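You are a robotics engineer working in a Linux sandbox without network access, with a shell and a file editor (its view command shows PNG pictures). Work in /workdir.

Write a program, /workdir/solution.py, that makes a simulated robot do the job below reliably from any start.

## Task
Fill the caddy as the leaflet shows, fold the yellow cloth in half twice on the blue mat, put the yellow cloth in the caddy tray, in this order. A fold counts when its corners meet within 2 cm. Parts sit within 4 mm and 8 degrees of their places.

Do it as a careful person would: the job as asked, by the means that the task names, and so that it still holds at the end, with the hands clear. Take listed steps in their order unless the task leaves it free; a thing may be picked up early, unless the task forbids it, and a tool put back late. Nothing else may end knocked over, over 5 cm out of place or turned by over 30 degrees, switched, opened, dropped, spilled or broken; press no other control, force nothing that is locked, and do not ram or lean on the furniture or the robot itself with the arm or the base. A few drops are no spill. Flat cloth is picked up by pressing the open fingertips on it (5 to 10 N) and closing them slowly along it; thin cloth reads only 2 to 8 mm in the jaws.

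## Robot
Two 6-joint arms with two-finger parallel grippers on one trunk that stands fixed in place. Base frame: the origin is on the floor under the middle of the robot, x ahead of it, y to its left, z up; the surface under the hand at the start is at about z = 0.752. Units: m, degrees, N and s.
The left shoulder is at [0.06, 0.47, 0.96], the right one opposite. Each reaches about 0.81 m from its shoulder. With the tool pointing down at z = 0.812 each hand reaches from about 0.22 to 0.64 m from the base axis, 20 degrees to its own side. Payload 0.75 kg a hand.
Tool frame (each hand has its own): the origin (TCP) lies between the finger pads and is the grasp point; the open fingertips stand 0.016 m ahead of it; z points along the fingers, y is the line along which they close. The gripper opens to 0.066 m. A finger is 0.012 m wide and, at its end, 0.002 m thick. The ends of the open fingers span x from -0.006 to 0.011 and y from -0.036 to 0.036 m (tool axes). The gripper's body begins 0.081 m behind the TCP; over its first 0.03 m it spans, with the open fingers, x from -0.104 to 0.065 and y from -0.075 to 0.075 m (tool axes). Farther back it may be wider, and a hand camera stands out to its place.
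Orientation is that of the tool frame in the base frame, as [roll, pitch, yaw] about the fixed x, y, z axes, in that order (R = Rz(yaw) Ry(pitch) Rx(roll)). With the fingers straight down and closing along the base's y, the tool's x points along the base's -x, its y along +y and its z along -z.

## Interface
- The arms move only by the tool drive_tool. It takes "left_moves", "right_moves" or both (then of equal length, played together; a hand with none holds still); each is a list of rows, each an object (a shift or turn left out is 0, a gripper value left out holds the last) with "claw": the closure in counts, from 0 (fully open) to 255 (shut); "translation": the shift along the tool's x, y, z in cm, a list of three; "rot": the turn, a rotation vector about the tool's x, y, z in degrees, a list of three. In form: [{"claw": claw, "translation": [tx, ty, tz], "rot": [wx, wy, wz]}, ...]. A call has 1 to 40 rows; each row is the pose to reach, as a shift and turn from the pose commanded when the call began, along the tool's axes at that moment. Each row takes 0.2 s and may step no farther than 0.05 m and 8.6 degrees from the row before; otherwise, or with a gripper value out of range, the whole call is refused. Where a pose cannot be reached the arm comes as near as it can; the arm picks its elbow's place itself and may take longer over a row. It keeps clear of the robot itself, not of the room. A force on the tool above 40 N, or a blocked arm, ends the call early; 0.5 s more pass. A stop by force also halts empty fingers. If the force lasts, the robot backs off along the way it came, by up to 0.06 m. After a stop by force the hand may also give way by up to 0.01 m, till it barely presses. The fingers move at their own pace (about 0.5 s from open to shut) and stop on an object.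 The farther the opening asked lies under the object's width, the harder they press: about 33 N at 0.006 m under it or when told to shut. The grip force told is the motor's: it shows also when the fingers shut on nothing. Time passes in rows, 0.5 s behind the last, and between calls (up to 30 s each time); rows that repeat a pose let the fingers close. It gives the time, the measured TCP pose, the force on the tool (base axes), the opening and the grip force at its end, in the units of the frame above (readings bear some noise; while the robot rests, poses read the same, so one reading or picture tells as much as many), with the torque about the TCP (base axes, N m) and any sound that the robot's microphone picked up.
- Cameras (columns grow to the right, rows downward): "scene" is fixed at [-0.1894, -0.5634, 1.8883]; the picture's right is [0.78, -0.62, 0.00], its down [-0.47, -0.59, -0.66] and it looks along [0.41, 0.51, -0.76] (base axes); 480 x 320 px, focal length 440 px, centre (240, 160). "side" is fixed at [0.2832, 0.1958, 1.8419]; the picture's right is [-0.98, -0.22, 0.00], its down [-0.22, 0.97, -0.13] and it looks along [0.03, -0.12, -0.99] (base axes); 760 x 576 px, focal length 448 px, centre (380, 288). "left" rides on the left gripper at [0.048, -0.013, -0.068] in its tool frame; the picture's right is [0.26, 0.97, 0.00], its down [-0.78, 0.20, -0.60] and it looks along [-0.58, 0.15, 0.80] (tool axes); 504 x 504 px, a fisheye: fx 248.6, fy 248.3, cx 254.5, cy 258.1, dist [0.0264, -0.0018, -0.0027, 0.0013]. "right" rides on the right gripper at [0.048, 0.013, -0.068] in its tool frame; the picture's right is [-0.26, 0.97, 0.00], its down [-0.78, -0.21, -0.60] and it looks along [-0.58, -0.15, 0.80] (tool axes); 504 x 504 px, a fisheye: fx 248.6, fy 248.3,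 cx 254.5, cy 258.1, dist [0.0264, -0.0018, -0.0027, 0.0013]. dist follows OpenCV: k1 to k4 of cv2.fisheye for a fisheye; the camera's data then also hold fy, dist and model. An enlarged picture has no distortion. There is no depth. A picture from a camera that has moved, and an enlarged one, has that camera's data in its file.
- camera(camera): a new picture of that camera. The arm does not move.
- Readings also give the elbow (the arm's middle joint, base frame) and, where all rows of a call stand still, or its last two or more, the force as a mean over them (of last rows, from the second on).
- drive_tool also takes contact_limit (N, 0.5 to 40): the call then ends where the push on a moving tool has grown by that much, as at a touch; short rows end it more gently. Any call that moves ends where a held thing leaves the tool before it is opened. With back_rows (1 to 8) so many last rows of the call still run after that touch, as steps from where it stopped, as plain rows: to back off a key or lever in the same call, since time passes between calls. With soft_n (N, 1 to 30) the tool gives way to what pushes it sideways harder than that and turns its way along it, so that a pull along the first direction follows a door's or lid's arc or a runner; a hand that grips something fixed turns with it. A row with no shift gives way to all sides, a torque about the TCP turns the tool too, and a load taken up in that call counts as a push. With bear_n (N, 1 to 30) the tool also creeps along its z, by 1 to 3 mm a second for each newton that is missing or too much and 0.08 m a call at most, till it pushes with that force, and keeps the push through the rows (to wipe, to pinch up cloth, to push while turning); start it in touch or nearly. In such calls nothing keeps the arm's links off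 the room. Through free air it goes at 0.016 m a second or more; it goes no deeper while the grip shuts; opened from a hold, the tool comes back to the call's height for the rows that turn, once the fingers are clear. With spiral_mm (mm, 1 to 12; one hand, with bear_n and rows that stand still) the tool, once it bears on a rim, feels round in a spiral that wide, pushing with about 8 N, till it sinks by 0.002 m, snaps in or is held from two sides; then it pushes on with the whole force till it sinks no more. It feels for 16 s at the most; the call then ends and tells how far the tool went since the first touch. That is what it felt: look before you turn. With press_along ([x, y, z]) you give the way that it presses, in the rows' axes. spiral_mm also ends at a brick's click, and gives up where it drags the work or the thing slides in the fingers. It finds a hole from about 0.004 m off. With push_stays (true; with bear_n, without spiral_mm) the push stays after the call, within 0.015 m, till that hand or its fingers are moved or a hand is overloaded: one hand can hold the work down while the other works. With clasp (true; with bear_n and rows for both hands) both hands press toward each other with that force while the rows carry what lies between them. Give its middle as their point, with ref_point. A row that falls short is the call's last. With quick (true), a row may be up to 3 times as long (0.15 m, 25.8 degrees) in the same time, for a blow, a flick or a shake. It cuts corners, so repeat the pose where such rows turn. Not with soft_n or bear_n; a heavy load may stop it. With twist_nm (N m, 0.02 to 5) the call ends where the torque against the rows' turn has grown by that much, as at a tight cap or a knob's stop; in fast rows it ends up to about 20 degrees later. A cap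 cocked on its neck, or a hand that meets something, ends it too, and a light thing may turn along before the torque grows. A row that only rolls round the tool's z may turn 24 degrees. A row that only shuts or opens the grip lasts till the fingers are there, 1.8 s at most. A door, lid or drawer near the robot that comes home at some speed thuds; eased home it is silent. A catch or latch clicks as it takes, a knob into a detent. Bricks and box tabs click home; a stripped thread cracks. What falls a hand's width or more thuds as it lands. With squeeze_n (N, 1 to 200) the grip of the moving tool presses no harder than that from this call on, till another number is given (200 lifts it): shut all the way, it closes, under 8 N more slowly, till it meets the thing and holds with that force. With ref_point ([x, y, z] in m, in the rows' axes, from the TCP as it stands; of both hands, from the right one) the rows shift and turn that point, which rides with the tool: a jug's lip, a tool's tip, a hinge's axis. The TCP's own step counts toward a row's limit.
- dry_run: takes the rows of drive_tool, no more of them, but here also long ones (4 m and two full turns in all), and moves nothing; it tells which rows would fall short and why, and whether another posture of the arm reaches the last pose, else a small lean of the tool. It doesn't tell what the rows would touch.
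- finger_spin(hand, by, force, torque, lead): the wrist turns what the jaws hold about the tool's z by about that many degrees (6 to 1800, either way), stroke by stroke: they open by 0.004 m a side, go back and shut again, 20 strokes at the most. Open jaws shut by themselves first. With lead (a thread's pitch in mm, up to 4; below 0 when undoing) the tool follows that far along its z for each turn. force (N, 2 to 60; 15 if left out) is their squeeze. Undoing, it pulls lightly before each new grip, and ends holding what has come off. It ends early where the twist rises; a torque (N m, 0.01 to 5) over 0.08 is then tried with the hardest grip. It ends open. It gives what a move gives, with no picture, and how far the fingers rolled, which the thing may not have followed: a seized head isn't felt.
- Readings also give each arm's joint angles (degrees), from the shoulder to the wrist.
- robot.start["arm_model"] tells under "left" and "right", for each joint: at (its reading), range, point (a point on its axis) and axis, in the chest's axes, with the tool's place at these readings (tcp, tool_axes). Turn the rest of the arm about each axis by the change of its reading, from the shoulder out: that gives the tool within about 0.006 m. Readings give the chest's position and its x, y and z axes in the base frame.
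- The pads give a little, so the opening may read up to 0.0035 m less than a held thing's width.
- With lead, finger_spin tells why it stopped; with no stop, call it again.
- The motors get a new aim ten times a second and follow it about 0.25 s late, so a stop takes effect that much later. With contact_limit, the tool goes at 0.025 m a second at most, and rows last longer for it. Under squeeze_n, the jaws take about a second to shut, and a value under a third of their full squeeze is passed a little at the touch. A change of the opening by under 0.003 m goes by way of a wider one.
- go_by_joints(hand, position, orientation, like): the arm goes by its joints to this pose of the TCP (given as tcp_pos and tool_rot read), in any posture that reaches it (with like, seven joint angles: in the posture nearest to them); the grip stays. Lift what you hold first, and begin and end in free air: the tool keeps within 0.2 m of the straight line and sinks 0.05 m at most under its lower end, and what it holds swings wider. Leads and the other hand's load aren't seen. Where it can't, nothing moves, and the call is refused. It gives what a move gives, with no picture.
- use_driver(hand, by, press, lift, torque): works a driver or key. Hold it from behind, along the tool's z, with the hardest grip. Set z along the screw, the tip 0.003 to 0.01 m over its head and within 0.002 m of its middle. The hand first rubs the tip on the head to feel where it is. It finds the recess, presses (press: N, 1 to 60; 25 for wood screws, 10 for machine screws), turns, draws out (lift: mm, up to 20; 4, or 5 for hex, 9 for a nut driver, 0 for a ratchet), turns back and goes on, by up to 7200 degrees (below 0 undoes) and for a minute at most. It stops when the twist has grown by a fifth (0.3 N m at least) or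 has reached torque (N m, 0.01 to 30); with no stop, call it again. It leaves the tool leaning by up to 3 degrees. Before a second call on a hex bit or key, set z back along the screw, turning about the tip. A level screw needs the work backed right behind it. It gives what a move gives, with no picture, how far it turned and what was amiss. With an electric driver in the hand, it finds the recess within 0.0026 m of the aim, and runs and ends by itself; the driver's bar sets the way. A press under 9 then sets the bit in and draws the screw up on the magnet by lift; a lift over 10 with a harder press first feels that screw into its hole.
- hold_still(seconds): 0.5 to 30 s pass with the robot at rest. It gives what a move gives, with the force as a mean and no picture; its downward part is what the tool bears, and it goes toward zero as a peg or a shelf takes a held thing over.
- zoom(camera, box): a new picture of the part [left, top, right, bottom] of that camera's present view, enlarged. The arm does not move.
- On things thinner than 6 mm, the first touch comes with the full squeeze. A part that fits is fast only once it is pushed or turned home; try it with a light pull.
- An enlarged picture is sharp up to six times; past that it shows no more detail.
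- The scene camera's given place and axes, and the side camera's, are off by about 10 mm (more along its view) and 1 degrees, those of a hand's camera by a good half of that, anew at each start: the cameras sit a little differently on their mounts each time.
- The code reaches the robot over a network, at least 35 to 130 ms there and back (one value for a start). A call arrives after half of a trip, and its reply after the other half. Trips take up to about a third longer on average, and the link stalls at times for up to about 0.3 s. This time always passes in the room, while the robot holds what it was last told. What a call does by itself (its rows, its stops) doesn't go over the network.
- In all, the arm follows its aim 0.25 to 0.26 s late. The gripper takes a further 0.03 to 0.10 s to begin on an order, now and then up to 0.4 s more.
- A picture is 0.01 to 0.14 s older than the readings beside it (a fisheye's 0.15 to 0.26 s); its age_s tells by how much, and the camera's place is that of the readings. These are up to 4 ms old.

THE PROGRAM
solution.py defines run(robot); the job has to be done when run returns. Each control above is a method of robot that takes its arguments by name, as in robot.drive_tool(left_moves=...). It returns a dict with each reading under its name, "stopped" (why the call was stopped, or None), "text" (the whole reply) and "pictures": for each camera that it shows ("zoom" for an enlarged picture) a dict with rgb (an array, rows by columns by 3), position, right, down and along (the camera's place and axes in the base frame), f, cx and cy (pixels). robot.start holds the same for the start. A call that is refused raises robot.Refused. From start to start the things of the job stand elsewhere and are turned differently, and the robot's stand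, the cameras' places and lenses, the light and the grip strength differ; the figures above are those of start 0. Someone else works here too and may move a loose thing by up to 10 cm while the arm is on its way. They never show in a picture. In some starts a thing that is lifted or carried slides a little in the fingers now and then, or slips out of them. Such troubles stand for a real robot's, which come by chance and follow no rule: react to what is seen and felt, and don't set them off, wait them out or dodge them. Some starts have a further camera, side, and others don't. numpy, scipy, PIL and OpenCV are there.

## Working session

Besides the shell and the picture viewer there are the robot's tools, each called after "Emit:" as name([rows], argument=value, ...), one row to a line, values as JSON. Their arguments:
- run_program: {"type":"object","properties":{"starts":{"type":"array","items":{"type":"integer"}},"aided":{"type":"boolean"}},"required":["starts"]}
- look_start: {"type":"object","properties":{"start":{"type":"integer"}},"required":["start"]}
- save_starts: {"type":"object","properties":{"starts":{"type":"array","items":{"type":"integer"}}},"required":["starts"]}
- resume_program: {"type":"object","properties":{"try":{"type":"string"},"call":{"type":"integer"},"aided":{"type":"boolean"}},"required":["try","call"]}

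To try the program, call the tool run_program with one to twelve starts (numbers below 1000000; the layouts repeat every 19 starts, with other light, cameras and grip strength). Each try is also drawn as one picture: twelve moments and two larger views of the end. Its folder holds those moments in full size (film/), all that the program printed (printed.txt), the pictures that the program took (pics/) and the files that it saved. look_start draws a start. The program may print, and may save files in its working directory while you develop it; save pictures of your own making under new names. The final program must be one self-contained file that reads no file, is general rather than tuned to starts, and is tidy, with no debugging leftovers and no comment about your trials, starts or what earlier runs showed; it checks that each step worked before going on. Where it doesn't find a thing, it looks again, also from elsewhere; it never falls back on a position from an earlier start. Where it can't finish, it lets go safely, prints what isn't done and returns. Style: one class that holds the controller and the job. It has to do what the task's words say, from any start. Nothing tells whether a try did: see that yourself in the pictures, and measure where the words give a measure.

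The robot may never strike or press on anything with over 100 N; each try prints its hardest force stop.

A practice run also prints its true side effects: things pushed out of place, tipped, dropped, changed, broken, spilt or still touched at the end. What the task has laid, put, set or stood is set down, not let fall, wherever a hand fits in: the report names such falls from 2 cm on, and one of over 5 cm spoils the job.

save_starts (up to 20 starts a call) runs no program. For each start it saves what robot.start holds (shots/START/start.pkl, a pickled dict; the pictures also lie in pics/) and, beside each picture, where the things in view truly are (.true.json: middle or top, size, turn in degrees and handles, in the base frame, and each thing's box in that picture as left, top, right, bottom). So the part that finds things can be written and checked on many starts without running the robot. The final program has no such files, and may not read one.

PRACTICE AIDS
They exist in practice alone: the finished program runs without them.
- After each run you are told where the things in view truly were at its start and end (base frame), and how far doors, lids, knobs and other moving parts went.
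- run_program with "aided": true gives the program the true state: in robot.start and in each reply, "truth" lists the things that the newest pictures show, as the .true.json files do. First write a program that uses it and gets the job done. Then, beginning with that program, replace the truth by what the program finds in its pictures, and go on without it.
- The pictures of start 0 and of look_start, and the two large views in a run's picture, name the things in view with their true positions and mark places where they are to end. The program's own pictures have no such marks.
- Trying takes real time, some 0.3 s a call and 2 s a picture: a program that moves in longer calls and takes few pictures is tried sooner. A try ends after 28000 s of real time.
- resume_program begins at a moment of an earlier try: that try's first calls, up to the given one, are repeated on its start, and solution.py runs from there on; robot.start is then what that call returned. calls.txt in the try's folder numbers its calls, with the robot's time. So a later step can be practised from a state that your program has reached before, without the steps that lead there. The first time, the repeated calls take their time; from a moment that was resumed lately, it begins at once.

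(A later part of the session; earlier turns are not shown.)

View /workdir/v/a.png

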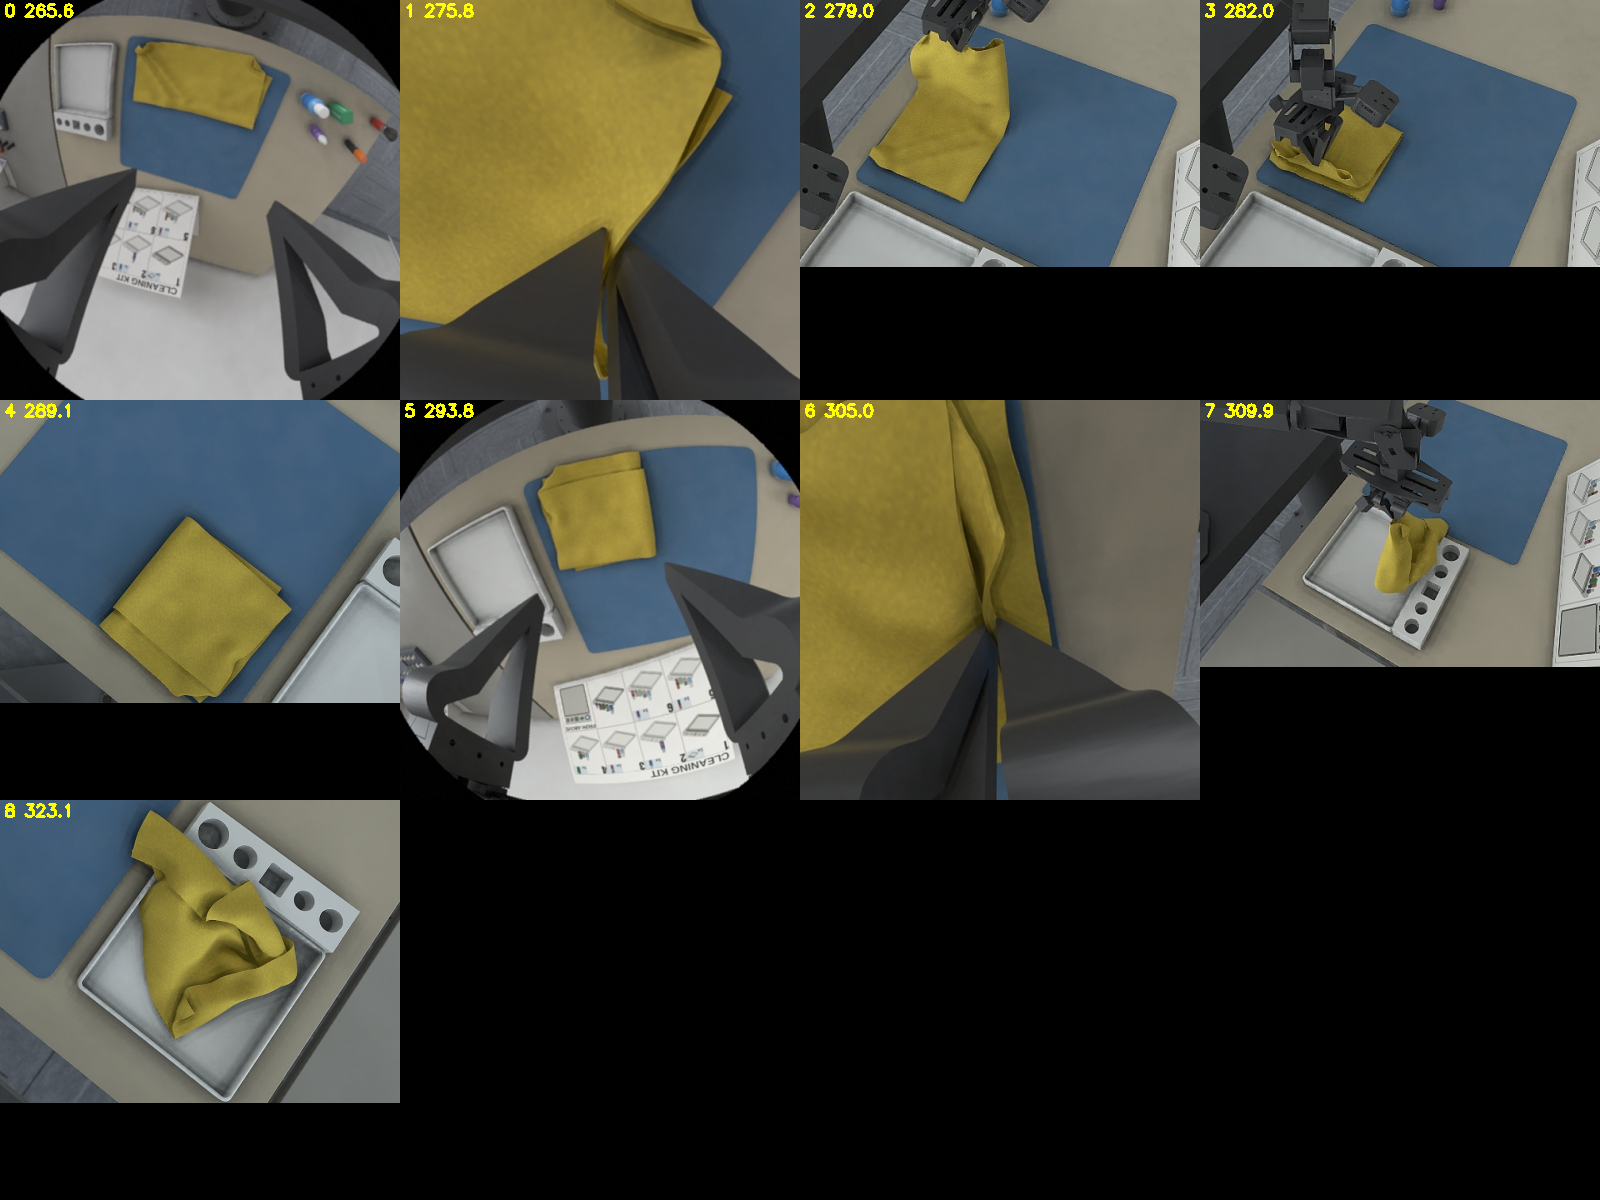

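```bash
cd /workdir; ls src dev runs; wc src/*.py
```

```text
dev:
a1.py
a2.py
a3.py
a4.py
a5.py
a6.py
a7.py
build.sh
cl.py
cl2.py
cl3.py
core0.py
dbg.py
e1.py
e10.py
e11.py
e12.py
e13.py
e14.py
e15.py
e16.py
e17.py
e18.py
e19.py
e2.py
e3.py
e4.py
e5.py
e6.py
e7.py
e8.py
e9.py
geo.py
kin.py
lib.py
mont.py
o.sh
t.py
v.py

runs:
002_start0
004_start12
004_start16
004_start3
005_start12
005_start16
006_start12
007_start12
007_start16
007_start3
008_start25
008_start3
008_start9
009_start3
010_start3
011_start3
012_start3
013_start3
014_start3
015_start3
016_start3
017_start3
018_start3
019_start3
020_start3
021_start3
022_start3
023_start3

src:
a_head.py
b_geo.py
d_arm.py
e_setup.py
f_cloth.py
   35   243  1532 src/a_head.py
  159   763  6211 src/b_geo.py
  324  1869 16794 src/d_arm.py
   49   239  2306 src/e_setup.py
   76   562  4361 src/f_cloth.py
  643  3676 31204 total
```

```bash
cd /workdir; cat src/a_head.py src/b_geo.py
```

```text
"""Fill the cleaning caddy, fold the yellow cloth twice on the mat and put it in the tray.

All positions are in the mat's frame: the origin lies under the middle of the mat, x points away
from the robot, y to its left and z is the height above the floor. The hand cameras see the mat's
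edges, and from them each arm learns how its true pose differs from its readings.
"""
from types import SimpleNamespace

import cv2
import numpy as np
from scipy import ndimage
from scipy.optimize import least_squares
from scipy.spatial.transform import Rotation

HANDS = ("left", "right")
SIDE = {"left": 1, "right": -1}
JOINTS = [0, 1, 3, 4, 5, 6]
UP = np.array([0.0, 0.0, 1.0])

TABLE_TOP, MAT_TOP, MAT_HALF, MAT_ROUND = 0.750, 0.752, 0.184, 0.0155
FULL_GAP, TIP_AHEAD, TIP_CORNER = 0.066, 0.016, 0.0058
WRIST_BEHIND, WRIST_REACH, ARM_LENGTH, ELBOW_OFFSET = 0.2, 0.575, 0.606, 0.197

# The middle of a hand camera's free view, in the tool's axes.
SIGHT = np.array([-0.2, 0.0, 1.0])

# Stiffness of each joint in N m per radian, and half the band in which it sticks.
STIFFNESS = np.array([43, 265, 227, 10.4, 37, 10.4])
FRICTION = np.radians([0.22, 0.62, 0.38, 0.10, 0.08, 0.22])

# Prior of an arm's pose error: joint zeros, base shift and tilt, tool shift and tilt, outward shift.
ERROR_MEAN = np.r_[np.zeros(8), -0.002, np.zeros(4), -0.002, 0, 0, -0.0023]
ERROR_SPREAD = np.r_[np.radians([3, 0.3, 0.7, 2.2, 1.3, 2.2]), 0.025, 0.025, 0.003, np.radians([0.3, 0.3]),
                     0.002, 0.002, 0.0012, np.radians([0.4, 0.4]), 0.0008]


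def rot(vector):
    return cv2.Rodrigues(np.asarray(vector, float))[0]


def turn_of(matrix):
    return Rotation.from_matrix(matrix).as_rotvec()


def unit(vector):
    return vector / (np.linalg.norm(vector, axis=-1, keepdims=True) + 1e-12)


def heading(vector):
    return np.degrees(np.arctan2(vector[1], vector[0]))


def along(degrees):
    return np.array([np.cos(np.radians(degrees)), np.sin(np.radians(degrees))])


def wrap(degrees, period=360):
    return (degrees + period / 2) % period - period / 2


def at(xy, z):
    return np.array([xy[0], xy[1], z])


def frame(yaw=0.0, tilt=0.0, toward=None):
    """Tool axes: fingers down, the camera looking along yaw, then leaned towards a heading."""
    lean = np.radians(tilt) * at(along((yaw if toward is None else toward) - 90), 0)
    return rot(lean) @ rot(UP * np.radians(yaw)) @ np.diag([-1.0, 1.0, -1.0])


def claw(gap):
    return int(round(255 * np.clip(1 - gap / FULL_GAP, 0, 1)))


def box_distance(xy, half, radius):
    """Signed distance from the outline of a rectangle with rounded corners."""
    q = np.abs(xy) - (np.asarray(half) - radius)
    return np.linalg.norm(np.maximum(q, 0), axis=-1) + np.minimum(q.max(-1), 0) - radius


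def lens(picture, angle):
    k = picture["dist"]
    return 1 + k[0] * angle ** 2 + k[1] * angle ** 4 + k[2] * angle ** 6 + k[3] * angle ** 8


def project(picture, points):
    """Pixel indices (column, row) of points."""
    x, y, z = np.moveaxis((np.asarray(points) - picture["eye"]) @ picture["axes"], -1, 0)
    if picture.get("model") == "fisheye":
        radius = np.hypot(x, y) + 1e-12
        angle = np.arctan2(radius, z)
        bounded = np.minimum(angle, 1.4)
        scale = angle * lens(picture, bounded) / radius
    else:
        scale = 1 / np.maximum(z, 1e-3)
    return np.stack([picture["f"] * x * scale + picture["cx"],
                     picture.get("fy", picture["f"]) * y * scale + picture["cy"]], -1) - 0.5


def rays(picture, pixels):
    """Unit directions through pixel indices."""
    pixels = np.asarray(pixels, float) + 0.5
    x = (pixels[..., 0] - picture["cx"]) / picture["f"]
    y = (pixels[..., 1] - picture["cy"]) / picture.get("fy", picture["f"])
    radius = np.hypot(x, y) + 1e-12
    angle = np.arctan(radius)
    if picture.get("model") == "fisheye":
        for _ in range(5):
            angle = radius / lens(picture, angle)
    sine = np.sin(angle) / radius
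    return np.stack([x * sine, y * sine, np.cos(angle)], -1) @ picture["axes"].T


def on_plane(picture, pixels, z):
    """Where the rays through pixels meet a level plane."""
    way = rays(picture, pixels)
    return picture["eye"][:2] + way[..., :2] * (z - picture["eye"][2]) / np.minimum(way[..., 2:], -0.02)


def sample(image, pixels):
    """Bilinear samples of an image, zero outside of it."""
    flat = np.asarray(pixels, np.float32).reshape(-1, 2)
    padded = np.resize(flat, (-(-len(flat) // 1024), 1024, 2))
    values = cv2.remap(image, padded, None, cv2.INTER_LINEAR)
    return values.reshape(-1, *image.shape[2:])[:len(flat)].reshape(*pixels.shape[:-1], *image.shape[2:])


def blobs(mask, least):
    """The connected parts of a mask that have some size, the largest first."""
    _, labels, stats, _ = cv2.connectedComponentsWithStats(mask.astype(np.uint8))
    return [labels == k for k in 1 + np.argsort(-stats[1:, 4]) if stats[k, 4] >= least]


def opened(mask, size=3):
    return cv2.morphologyEx(mask.astype(np.uint8), cv2.MORPH_OPEN, np.ones((size, size), np.uint8)) > 0


def outline(mask):
    """Boundary pixels of a mask and the outward normals there."""
    found = cv2.findContours(mask.astype(np.uint8), cv2.RETR_LIST, cv2.CHAIN_APPROX_NONE)[0]
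    if not found:
        return np.zeros((0, 2)), np.zeros((0, 2))
    pixels = np.concatenate([c[:, 0] for c in found])
    rows, columns = np.gradient(cv2.GaussianBlur(mask.astype(np.float32), (0, 0), 2))
    return pixels.astype(float), -unit(np.stack([columns, rows], -1)[pixels[:, 1], pixels[:, 0]])


def mat_mask(image):
    """The blue mat: the largest blue patch and all others of the same tint."""
    total = image.sum(2) + 10
    parts = blobs(opened(((image[..., 2] - image[..., 0]) / total > 0.15) & (total > 80)), 150)
    tints = [unit(np.median(image[part], 0)) for part in parts]
    return sum((p for p, t in zip(parts, tints) if np.abs(t - tints[0]).max() < 0.045),
               np.zeros(total.shape)) > 0


def mat_edge(image):
    """Sub-pixel points where the mat borders on the bare table."""
    mask = mat_mask(image)
    if not mask.any():
        return np.zeros((0, 2))
    pixels, normals = outline(mask)
    steps = np.arange(-4, 5.01, 0.5)
    colours = sample(image, pixels[:, None] + steps[:, None] * normals[:, None])
    inner, outer = colours[:, 0], colours[:, -1]
    good = ((outer[:, 0] - outer[:, 2] > 0.02 * outer.sum(1)) & (outer[:, 0] > 1.5 * inner[:, 0])
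            & (outer[:, 2] > 0.5 * outer[:, 0])
            & (np.abs(unit(inner) - unit(np.median(image[mask], 0))).max(1) < 0.06))
    blue = (colours[..., 2] - colours[..., 0])[good]
    share = np.clip((blue - blue[:, -1:]) / (blue[:, :1] - blue[:, -1:] + 1e-6), 0, 1)
    return pixels[good] + (steps[0] + (share[:, 1:] + share[:, :-1]).sum(1) / 4)[:, None] * normals[good]



def cloth_mask(image):
    red, green, blue = np.moveaxis(image, -1, 0)
    return opened((blue < 0.58 * green) & (green > 0.68 * red) & (green < 1.1 * red) & (green > 22))


def cloth_outline(picture, z=MAT_TOP + 0.002):
    """Where the cloth's outline in a picture lies, taken to be at one height."""
    parts = blobs(cloth_mask(picture["image"]), 200)
    return on_plane(picture, outline(sum(parts, np.zeros(picture["rgb"].shape[:2])))[0], z)


def on_cloth(picture, xy, z=MAT_TOP + 0.002):
    """Whether a picture shows cloth at each of some points."""
    points = np.concatenate([xy, np.full((*xy.shape[:-1], 1), z)], -1)
    return sample(cloth_mask(picture["image"]).astype(np.float32), project(picture, points)) > 0.5


def disc(radius, step=0.001):
    grid = np.stack(np.meshgrid(*[np.arange(-radius, radius + step / 2, step)] * 2), -1).reshape(-1, 2)
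    return grid[np.linalg.norm(grid, axis=1) <= radius]
```

```bash
cd /workdir; cat src/d_arm.py src/e_setup.py src/f_cloth.py
```

```text
class CaddyJob:
    """The controller of the two arms and the job that it does with them."""

    def __init__(self, robot):
        self.robot = robot
        self.now = robot.start
        self.to_mat = (np.eye(3), np.zeros(3))
        self.arm = {hand: self.new_arm(hand) for hand in HANDS}
        self.take(robot.start)

    # Arm model

    def new_arm(self, hand):
        model, chest = self.now["arm_model"][hand], np.array(self.now["chest position"])
        position, axes = self.reading(hand)
        camera = self.now["pictures"][hand]
        eye = axes.T @ (camera["position"] - position)
        angles = np.radians(model["at"])[JOINTS]
        return SimpleNamespace(
            zero=angles, axes=unit(np.array(model["axis"])[JOINTS]),
            points=np.array(model["point"])[JOINTS] + chest, tcp=np.array(model["tcp"]) + chest,
            frame=Rotation.from_matrix(np.transpose(model["tool_axes"])).as_matrix(),
            limits=np.radians(model["range"])[JOINTS], q=angles, slack=np.zeros(6),
            error=ERROR_MEAN.copy(), doubt=np.diag(ERROR_SPREAD ** 2),
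            eye_read=eye, eye=eye, eye_axes=axes.T @ self.camera_axes(camera))

    @staticmethod
    def camera_axes(picture):
        return Rotation.from_matrix(np.stack([picture[k] for k in ("right", "down", "along")], 1)).as_matrix()

    def reading(self, hand):
        axes = Rotation.from_euler("xyz", self.now[hand + "_tool_rot"], degrees=True).as_matrix()
        return np.array(self.now[hand + "_tcp_pos"]), axes

    def forward(self, hand, q):
        """Tool position, axes and Jacobian in the base frame, as the motors would read them."""
        arm = self.arm[hand]
        turn, shift = np.eye(3), np.zeros(3)
        axes, points = np.zeros((6, 3)), np.zeros((6, 3))
        for k in range(6):
            axes[k], points[k] = turn @ arm.axes[k], turn @ arm.points[k] + shift
            step = rot(axes[k] * (q[k] - arm.zero[k]))
            turn, shift = step @ turn, step @ (shift - points[k]) + points[k]
        position = turn @ arm.tcp + shift
        return position, turn @ arm.frame, np.r_[np.cross(axes, position - points).T, axes.T]

    def expected(self, hand, q):
        """Pose without errors in the mat's frame, its Jacobian, and how the error terms move it."""
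        position, axes, jacobian = self.forward(hand, q)
        turn, shift = self.to_mat
        lever, axes, none = turn @ (position - self.arm[hand].points[1]), turn @ axes, np.zeros((3, 3))
        jacobian = np.r_[turn @ jacobian[:3], turn @ jacobian[3:]]
        terms = np.c_[jacobian, np.r_[np.eye(3), none], np.r_[np.cross(np.eye(3), lever).T, np.eye(3)][:, :2],
                      np.r_[axes, none], np.r_[none, axes][:, :2],
                      np.r_[unit((lever - WRIST_BEHIND * axes[:, 2])[:2]), np.zeros(4)]]
        return turn @ position + shift, axes, jacobian, terms

    def true_pose(self, hand, q):
        position, axes, jacobian, terms = self.expected(hand, q)
        twist = terms @ self.arm[hand].error
        return position + twist[:3], rot(twist[3:]) @ axes, jacobian

    def pose(self, hand):
        """Best knowledge of where the tool truly is."""
        return self.true_pose(hand, self.arm[hand].q)[:2]

    @staticmethod
    def solve(model, position, axes, q):
        """Joint angles at which a model takes a pose, and by how much it misses."""
        for _ in range(25):
            here, held, jacobian = model(q)
            miss = np.r_[position - here, turn_of(axes @ held.T)]
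            if np.abs(miss).max() < 3e-5:
                break
            q = q + np.clip(np.linalg.solve(jacobian.T @ jacobian + 1e-5 * np.eye(6), jacobian.T @ miss), -0.4, 0.4)
        return q, np.abs(miss).max()

    def shoulder(self, hand):
        return self.to_mat[0] @ self.arm[hand].points[1] + self.to_mat[1] + self.arm[hand].error[6:9]

    def outward(self, hand, point):
        """Heading from the shoulder to a point."""
        return heading(point[:2] - self.shoulder(hand)[:2])

    def lean(self, hand, point, toward=None, most=60):
        """The least tilt towards a heading with which the tool reaches a point, or None."""
        toward = self.outward(hand, point) if toward is None else toward
        for tilt in range(0, most + 1):
            if np.linalg.norm(point - WRIST_BEHIND * frame(toward, tilt)[:, 2] - self.shoulder(hand)) < WRIST_REACH:
                return tilt
        return None

    def note(self, hand, position, axes, guess):
        """Follow a new reading of the tool's pose."""
        self.arm[hand].q = self.solve(lambda q: self.forward(hand, q), position, axes, guess)[0]

    def take(self, reply):
        self.now = reply
        for hand in HANDS:
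            self.note(hand, *self.reading(hand), np.radians(reply[hand + "_joint angles"])[JOINTS])

    def gap(self, hand):
        return self.now[hand + "_finger_gap"]

    # Motion

    def aim(self, hand, q, slack):
        """The pose to command so that the joints come to rest at q against sag and friction."""
        position, axes, _ = self.forward(hand, q)
        stretch = np.linalg.norm((position - 0.12 * axes[:, 2] - self.arm[hand].points[1])[:2]) - 0.45
        sag = np.radians([0, -1.1 - 3.5 * stretch, -0.3, 0, -0.2, 0])
        return self.forward(hand, q + sag + slack)[:2]

    def joint_path(self, hand, poses, q=None):
        """Joint angles for each of a row of true poses."""
        arm = self.arm[hand]
        path = [arm.q if q is None else q]
        for position, axes in poses:
            q, miss = self.solve(lambda angles: self.true_pose(hand, angles), position, axes, path[-1])
            if miss > 0.002 or (q < arm.limits[:, 0] + 0.02).any() or (q > arm.limits[:, 1] - 0.02).any():
                raise RuntimeError(f"the {hand} hand cannot reach {np.round(position, 3)}")
            path.append(q)
        return path[1:]

    def spaced(self, paths, pace):
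        """Poses along straight lines through the hands' way points, one per row, eased at the ends."""
        points = {hand: [self.pose(hand)] + list(path) for hand, path in paths.items()}
        costs = np.max([[max(np.linalg.norm(b[0] - a[0]) / pace,
                             np.degrees(np.linalg.norm(turn_of(b[1] @ a[1].T))) / min(6.5, 220 * pace), 1e-6)
                         for a, b in zip(path, path[1:])] for path in points.values()], 0)
        weights = np.ones(int(costs.sum()) + 2)
        weights[[0, -1]] = 0.5
        marks = np.interp(np.cumsum(weights) / weights.sum() * costs.sum(), np.r_[0, np.cumsum(costs)],
                          np.arange(len(costs) + 1))
        result = {hand: [] for hand in paths}
        for hand, path in points.items():
            for mark in marks:
                k = min(int(mark), len(costs) - 1)
                (a, first), (b, second), share = path[k], path[k + 1], mark - k
                result[hand].append((a + share * (b - a), rot(share * turn_of(second @ first.T)) @ first))
        return result

    def drive(self, paths, gaps=None, pushes=None, **options):
        """One call through rows of joint angles, openings and downward pushes; tells if it ran to its end."""
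        plans, moves = {}, {}
        for hand, path in paths.items():
            arm = self.arm[hand]
            origin, axes = self.aim(hand, arm.q, arm.slack)
            slack, rows = np.clip(arm.slack, -FRICTION, FRICTION), []
            for k, (before, q) in enumerate(zip([arm.q] + path, path)):
                slack = np.clip(slack + 8 * (q - before), -FRICTION, FRICTION)
                load = 0 if pushes is None else -pushes[k] * self.forward(hand, q)[2][2] / STIFFNESS
                position, turned = self.aim(hand, q, slack + load)
                rows.append({"translation": (100 * axes.T @ (position - origin)).tolist(),
                             "rot": np.degrees(turn_of(axes.T @ turned)).tolist()})
                if gaps is not None:
                    rows[-1]["claw"] = claw(gaps[k])
            plans[hand], moves[hand + "_moves"] = (arm.q, path[-1], slack + load), rows
        self.take(self.robot.drive_tool(**moves, **options))
        for hand, (before, goal, slack) in plans.items():
            arm = self.arm[hand]
            sliding = np.abs(arm.q - before) > np.radians(0.15)
            if self.now["stopped"]:
                arm.slack = np.clip(slack, -FRICTION, FRICTION)
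            elif pushes is not None:
                arm.slack = goal + slack - arm.q
            else:
                arm.slack = np.where(sliding, slack, np.clip(goal + slack - arm.q, -FRICTION, FRICTION))
        return not self.now["stopped"]

    def play(self, paths, rest=0, gap=None, **options):
        """Drive through joint paths of any length, then rest for some rows."""
        paths = {hand: path + path[-1:] * rest for hand, path in paths.items()}
        return all(self.drive({hand: path[first:first + 40] for hand, path in paths.items()},
                              None if gap is None else [gap] * 40, **options)
                   for first in range(0, len(next(iter(paths.values()))), 40))

    def follow(self, paths, pace=0.035, **options):
        """Move one or both hands straight through way points; pace is the length of a row."""
        return self.play({hand: self.joint_path(hand, poses) for hand, poses in self.spaced(paths, pace).items()},
                         **options)

    def posture(self, hand, position, axes):
        """Joint angles for a pose with the forearm unrolled, the wrist bent up or down as needed."""
        wrist = position - WRIST_BEHIND * axes[:, 2] - self.shoulder(hand)
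        span = min(np.linalg.norm(wrist), 0.6)
        rise, bend = np.arcsin(wrist[2] / np.linalg.norm(wrist)), np.arccos(span / ARM_LENGTH)
        pitch = np.arctan2(axes[2, 2], axes[:2, 2] @ unit(wrist[:2]))
        guess = np.array([np.radians(heading(wrist)) * self.arm[hand].axes[0, 2],
                          np.pi / 2 - ELBOW_OFFSET - rise - bend, 2 * bend + ELBOW_OFFSET, 0, rise - bend - pitch, 0])
        return self.joint_path(hand, [(position, axes)], guess)[0]

    def swing(self, goals, pace=0.035, **options):
        """Move hands to poses joint by joint, which takes a wrist safely through its straight posture."""
        ends = {hand: (self.arm[hand].q, self.posture(hand, *goal)) for hand, goal in goals.items()}
        rows = 0
        for hand, (first, last) in ends.items():
            for q in np.linspace(first, last, 5):
                twist = self.forward(hand, q)[2] @ (last - first)
                rows = max(rows, np.linalg.norm(twist[:3]) / pace, np.degrees(np.linalg.norm(twist[3:])) / 6.5)
        weights = np.r_[0.5, np.ones(int(rows)), 0.5]
        return self.play({hand: [first + share * (last - first) for share in np.cumsum(weights) / weights.sum()]
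                          for hand, (first, last) in ends.items()}, **options)

    def move(self, hand, position, axes=None, **options):
        return self.follow({hand: [(position, self.pose(hand)[1] if axes is None else axes)]}, **options)

    def settle(self, goals, within=0.001, tries=3):
        """Correct what friction has left between the hands and their goals."""
        for _ in range(tries):
            off = {hand: [goal] for hand, goal in goals.items()
                   if np.linalg.norm(self.pose(hand)[0] - goal[0]) > within
                   or np.linalg.norm(turn_of(self.pose(hand)[1] @ goal[1].T)) > 10 * within}
            if not off:
                return
            self.follow(off, pace=0.01, rest=1)

    def jaws(self, hands, gap, rows=1, **options):
        """Take the fingers to an opening over so many rows, with the arms still."""
        moves = {hand + "_moves": [{"claw": claw(g)} for g in np.linspace(self.gap(hand), gap, rows + 1)[1:]]
                 for hand in hands}
        self.take(self.robot.drive_tool(**moves, **options))

    def pressed(self, hand):
        """Allow for the way by which the command lies beyond a surface that the tool presses on."""
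        arm = self.arm[hand]
        down = np.linalg.solve(self.forward(hand, arm.q)[2], np.r_[-UP, 0, 0, 0])
        arm.slack = np.clip(0.01 * 8 * down, -FRICTION, FRICTION) + down * max(self.now[hand + "_force"][2], 0) / 900

    # Seeing

    def snap(self, camera, box=None):
        if box is None:
            picture = dict(self.robot.camera(camera=camera)["pictures"][camera])
        else:
            picture = dict(self.robot.zoom(camera=camera, box=[int(round(b)) for b in box])["pictures"]["zoom"])
        picture.update(image=cv2.GaussianBlur(picture["rgb"].astype(np.float32), (0, 0), 0.8), camera=camera,
                       eye=np.array(picture["position"]), axes=self.camera_axes(picture))
        if camera in HANDS:
            arm = self.arm[camera]
            axes = picture["axes"] @ arm.eye_axes.T
            self.note(camera, picture["eye"] - axes @ arm.eye_read, axes, arm.q)
            picture["gap"] = self.gap(camera)
            self.place_eye(picture, *self.pose(camera))
        return picture

    def place_eye(self, picture, position, axes):
        arm = self.arm[picture["camera"]]
        picture.update(eye=position + axes @ arm.eye, axes=axes @ arm.eye_axes, tool=(position, axes))

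    def look(self, hand, box=None):
        """A picture from a hand whose pose has been corrected by the mat's edges in it."""
        picture = self.snap(hand, box)
        self.learn_pose(picture)
        return picture

    def learn_pose(self, picture):
        """Kalman update of an arm's pose error from the mat's edges."""
        hand, edge = picture["camera"], mat_edge(picture["image"])
        arm = self.arm[hand]
        picture["edge_fit"] = 0.0
        if len(edge) < 60:
            return
        edge = edge[::len(edge) // 250 + 1]
        position, axes, _, terms = self.expected(hand, arm.q)
        prior = terms @ arm.error
        spread = terms @ arm.doubt @ terms.T + np.diag([3e-4] * 3 + [1e-3] * 3) ** 2
        root = np.linalg.cholesky(spread)
        seen = rays(picture, edge) @ picture["axes"]

        def misfit(x):
            twist = prior + root @ x
            self.place_eye(picture, position + twist[:3], rot(twist[3:]) @ axes)
            way = seen @ picture["axes"].T
            steep = np.maximum(-way[:, 2], 0.05)
            reach = (picture["eye"][2] - MAT_TOP) / steep
            off = box_distance(picture["eye"][:2] + way[:, :2] * reach[:, None], MAT_HALF, MAT_ROUND)
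            return off / reach * np.sqrt(steep) * 250

        x, weight = np.zeros(6), np.sqrt(12 / len(edge)) / 0.15
        for scale in (30, 8, 2, 0.6):
            def residuals(y):
                off = misfit(y)
                return np.r_[weight * np.sign(off) * scale * np.sqrt(np.log1p((off / scale) ** 2)), y]
            fit = least_squares(residuals, x, method="lm", max_nfev=120)
            x = fit.x
        picture["edge_fit"] = np.mean(np.abs(misfit(x)) < 0.8)
        picture["surprise"] = np.linalg.norm(x)
        if picture["edge_fit"] < 0.6 or picture["surprise"] > 9:
            picture["edge_fit"] = 0.0
            misfit(np.zeros(6))
            return
        gain = arm.doubt @ terms.T @ np.linalg.inv(spread)
        left_over = root @ np.linalg.inv(fit.jac.T @ fit.jac) @ root.T
        arm.error = arm.error + gain @ root @ x
        arm.doubt = arm.doubt - gain @ (spread - left_over) @ gain.T

    def learn_eye(self, hand):
        """Find the hand camera's true place from the two fingertips as seen against the mat."""
        arm = self.arm[hand]
        picture = self.snap(hand, [105, 100, 405, 400])
        image = picture["image"]
        mat = np.median(image[mat_mask(image)], 0)
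        dark = opened((image[..., 2] < 0.66 * mat[2]) & (image[..., 2] - image[..., 0] < 0.45 * (mat[2] - mat[0]))
                      & (image[..., 0] < image[..., 2] + 6))
        rows, columns = np.nonzero(sum(blobs(dark, 4000), np.zeros(dark.shape)))
        way = rays(picture, np.c_[columns, rows]) @ picture["tool"][1]
        slope = way[:, :2] / way[:, 2:]
        ahead = np.array([TIP_CORNER, 0, TIP_AHEAD]) - arm.eye_read
        across = slope[:, 1] - ahead[1] / ahead[2]
        tips = []
        for side in (-1, 1):
            near = slope[(side * across > 0) & (slope[:, 0] < -0.15)]
            if not len(near):
                return False
            tips.append(near[np.argmax(near[:, 0] - side * near[:, 1])])
        depth = (self.gap(hand) + 0.0002) / (tips[1][1] - tips[0][1])
        eye = np.array([TIP_CORNER, 0, TIP_AHEAD]) - depth * np.r_[np.mean(tips, 0), 1]
        if np.linalg.norm(eye - arm.eye_read) > 0.035 or abs(tips[1][0] - tips[0][0]) > 0.04:
            return False
        arm.eye = eye
        return True

    # Getting ready

    def locate_mat(self, picture):
        """Put the origin at the middle of the mat, roughly, as a picture shows it."""
        mask = mat_mask(picture["image"])
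        if mask.sum() < 600:
            return False
        xy = on_plane(picture, outline(mask)[0], MAT_TOP)
        middle, size, angle = cv2.minAreaRect(xy.astype(np.float32))
        if min(size) < 1.4 * MAT_HALF or max(size) > 2.7 * MAT_HALF:
            return False
        turn = rot(-UP * np.radians(wrap(angle, 90)))
        self.to_mat = (turn @ self.to_mat[0], turn @ (self.to_mat[1] - at(middle, 0)))
        return True

    def park_pose(self, hand):
        return at(self.shoulder(hand)[:2] + [0.3, -0.08 * SIDE[hand]], 1.03), frame(-15 * SIDE[hand])

    def park(self, *hands):
        """Take hands up and back to their own sides."""
        self.follow({hand: [(at(self.pose(hand)[0], max(self.pose(hand)[0][2], 0.93)), self.pose(hand)[1]),
                            self.park_pose(hand)] for hand in hands})

    def get_ready(self):
        """Find the mat and calibrate both hands over it."""
        self.park(*HANDS)
        fixed = [name for name in ("side", "scene") if name in self.robot.start["pictures"]]
        if not any(self.locate_mat(self.snap(name)) for name in fixed):
            for hand in HANDS:
                self.move(hand, at(self.shoulder(hand)[:2] + [0.33, -0.33 * SIDE[hand]], 1.06), frame(), rest=2)
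                found = self.locate_mat(self.snap(hand))
                self.park(hand)
                if found:
                    break
            else:
                raise RuntimeError("the blue mat was not found")
        for hand in ("right", "left"):
            side = SIDE[hand]
            for x, y, z, yaw in ((-0.09, -0.04, 0.93, 0), (-0.06, 0, 0.91, -20), (-0.1, 0.03, 0.92, -40)):
                spot = np.array([x, y if hand == "right" else y + 0.06, z])
                self.move(hand, spot, frame(side * yaw, self.lean(hand, spot), self.outward(hand, spot)), rest=2)
                if self.learn_eye(hand):
                    break
            else:
                raise RuntimeError(f"the {hand} fingertips were not found in the hand's camera")
            self.look(hand)
            if hand == "right":
                self.park(hand)


    # Handling cloth

    def tip(self, hand):
        position, axes = self.pose(hand)
        return position + TIP_AHEAD * axes[:, 2]

    def tip_pose(self, hand, point, yaw, toward=None, least=0):
        """The tool pose with the fingertips at a point, leaning no more than the reach needs."""
        toward = self.outward(hand, point) if toward is None else toward
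        for tilt in range(least, 85):
            axes = frame(yaw, tilt, toward)
            if np.linalg.norm(point - (WRIST_BEHIND + TIP_AHEAD) * axes[:, 2] - self.shoulder(hand)) < WRIST_REACH:
                return point - TIP_AHEAD * axes[:, 2], axes
        raise RuntimeError(f"the {hand} hand cannot reach {np.round(point, 3)}")

    def travel(self, hand, pose, clear=0.87, **options):
        """Go to a pose by way of a height that is clear of what stands on the table."""
        position, axes = self.pose(hand)
        way = [(at(p, clear), r) for p, r in ((position, axes), pose) if p[2] < clear - 0.005]
        if np.linalg.norm((position - pose[0])[:2]) < 0.04:
            way = []
        return self.follow({hand: way + [pose]}, **options)

    def look_at(self, hand, xy, height, yaw=None):
        """A picture of a spot on the table from an open hand, its camera at some height."""
        yaw = self.outward(hand, xy) if yaw is None else yaw
        for tilt in range(0, 60, 2):
            axes = frame(yaw, tilt, self.outward(hand, xy))
            sight = axes @ SIGHT
            position = at(xy, MAT_TOP) - sight * height / -sight[2] - axes @ self.arm[hand].eye
            if np.linalg.norm(position - WRIST_BEHIND * axes[:, 2] - self.shoulder(hand)) < WRIST_REACH:
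                break
        self.travel(hand, (position, axes), rest=2, gap=FULL_GAP)
        return self.look(hand)

    def holds(self, hand):
        return self.gap(hand) > 0.0008

    def pinch(self, hand, xy, yaw, gap=0.04, z=MAT_TOP, force=7):
        """Press the open fingertips on the cloth, close them along it and lift it a little."""
        position, axes = self.tip_pose(hand, at(xy, z), yaw, yaw)
        above = (position + 0.025 * UP, axes)
        self.travel(hand, above, gap=gap, rest=1)
        self.settle({hand: above}, 0.002)
        heights = [0.018, 0.011, 0.007, 0.004, 0.002, 0.002, 0.002]
        self.drive({hand: self.joint_path(hand, [(position + height * UP, axes) for height in heights])},
                   pushes=[0, 0, 0, 0, force / 2, force, force])
        self.jaws([hand], 0, rows=6, bear_n=force, press_along=(-axes[2]).tolist())
        self.follow({hand: [(position + 0.015 * UP, axes)]}, pace=0.008, gap=0, rest=1)
        return self.holds(hand)

    def scoop(self, hand, rim, inward, yaw=None, inside=0.024, gap=0.034, z=MAT_TOP, force=7):
        """Pin the cloth with one fingertip and slide the other under its rim; gives the yaw if it is held."""
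        middle = rim + inward * (inside - gap / 2)
        near = self.outward(hand, middle) if yaw is None else yaw
        yaw = near + wrap(heading(inward) + 90 - near, 180)
        axes = self.tip_pose(hand, at(rim + inward * inside, z), yaw, yaw + 180 * (abs(wrap(yaw - self.outward(hand, rim))) > 90))[1]
        axes = rot(np.radians(3) * at(along(heading(inward) - 90), 0)) @ axes
        position = at(middle, z) - TIP_AHEAD * axes[:, 2]
        above = (position + 0.025 * UP, axes)
        self.travel(hand, above, gap=gap, rest=1)
        self.settle({hand: above}, 0.002)
        heights = [0.018, 0.011, 0.007, 0.004, 0.001, 0.001, 0.001]
        shares = np.r_[np.linspace(0, 1, 9)[1:], 1, 1]
        poses = [(position + height * UP, axes) for height in heights]
        poses += [(position + at(inward * share * gap / 2, 0.001), axes) for share in shares]
        self.drive({hand: self.joint_path(hand, poses)}, np.r_[np.full(7, gap), gap * (1 - shares)],
                   np.r_[0, 0, 0, 0, force / 2, force + 0.3 * (np.arange(12) % 2)])
        self.follow({hand: [(self.pose(hand)[0] + 0.015 * UP, axes)]}, pace=0.008, gap=0, rest=1)
        return self.holds(hand)

    def carry(self, ways, **options):
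        """Take fingertips through way points, each a position and a yaw."""
        return self.follow({hand: [self.tip_pose(hand, np.asarray(point, float), yaw) for point, yaw in way]
                            for hand, way in ways.items()}, **options)
```

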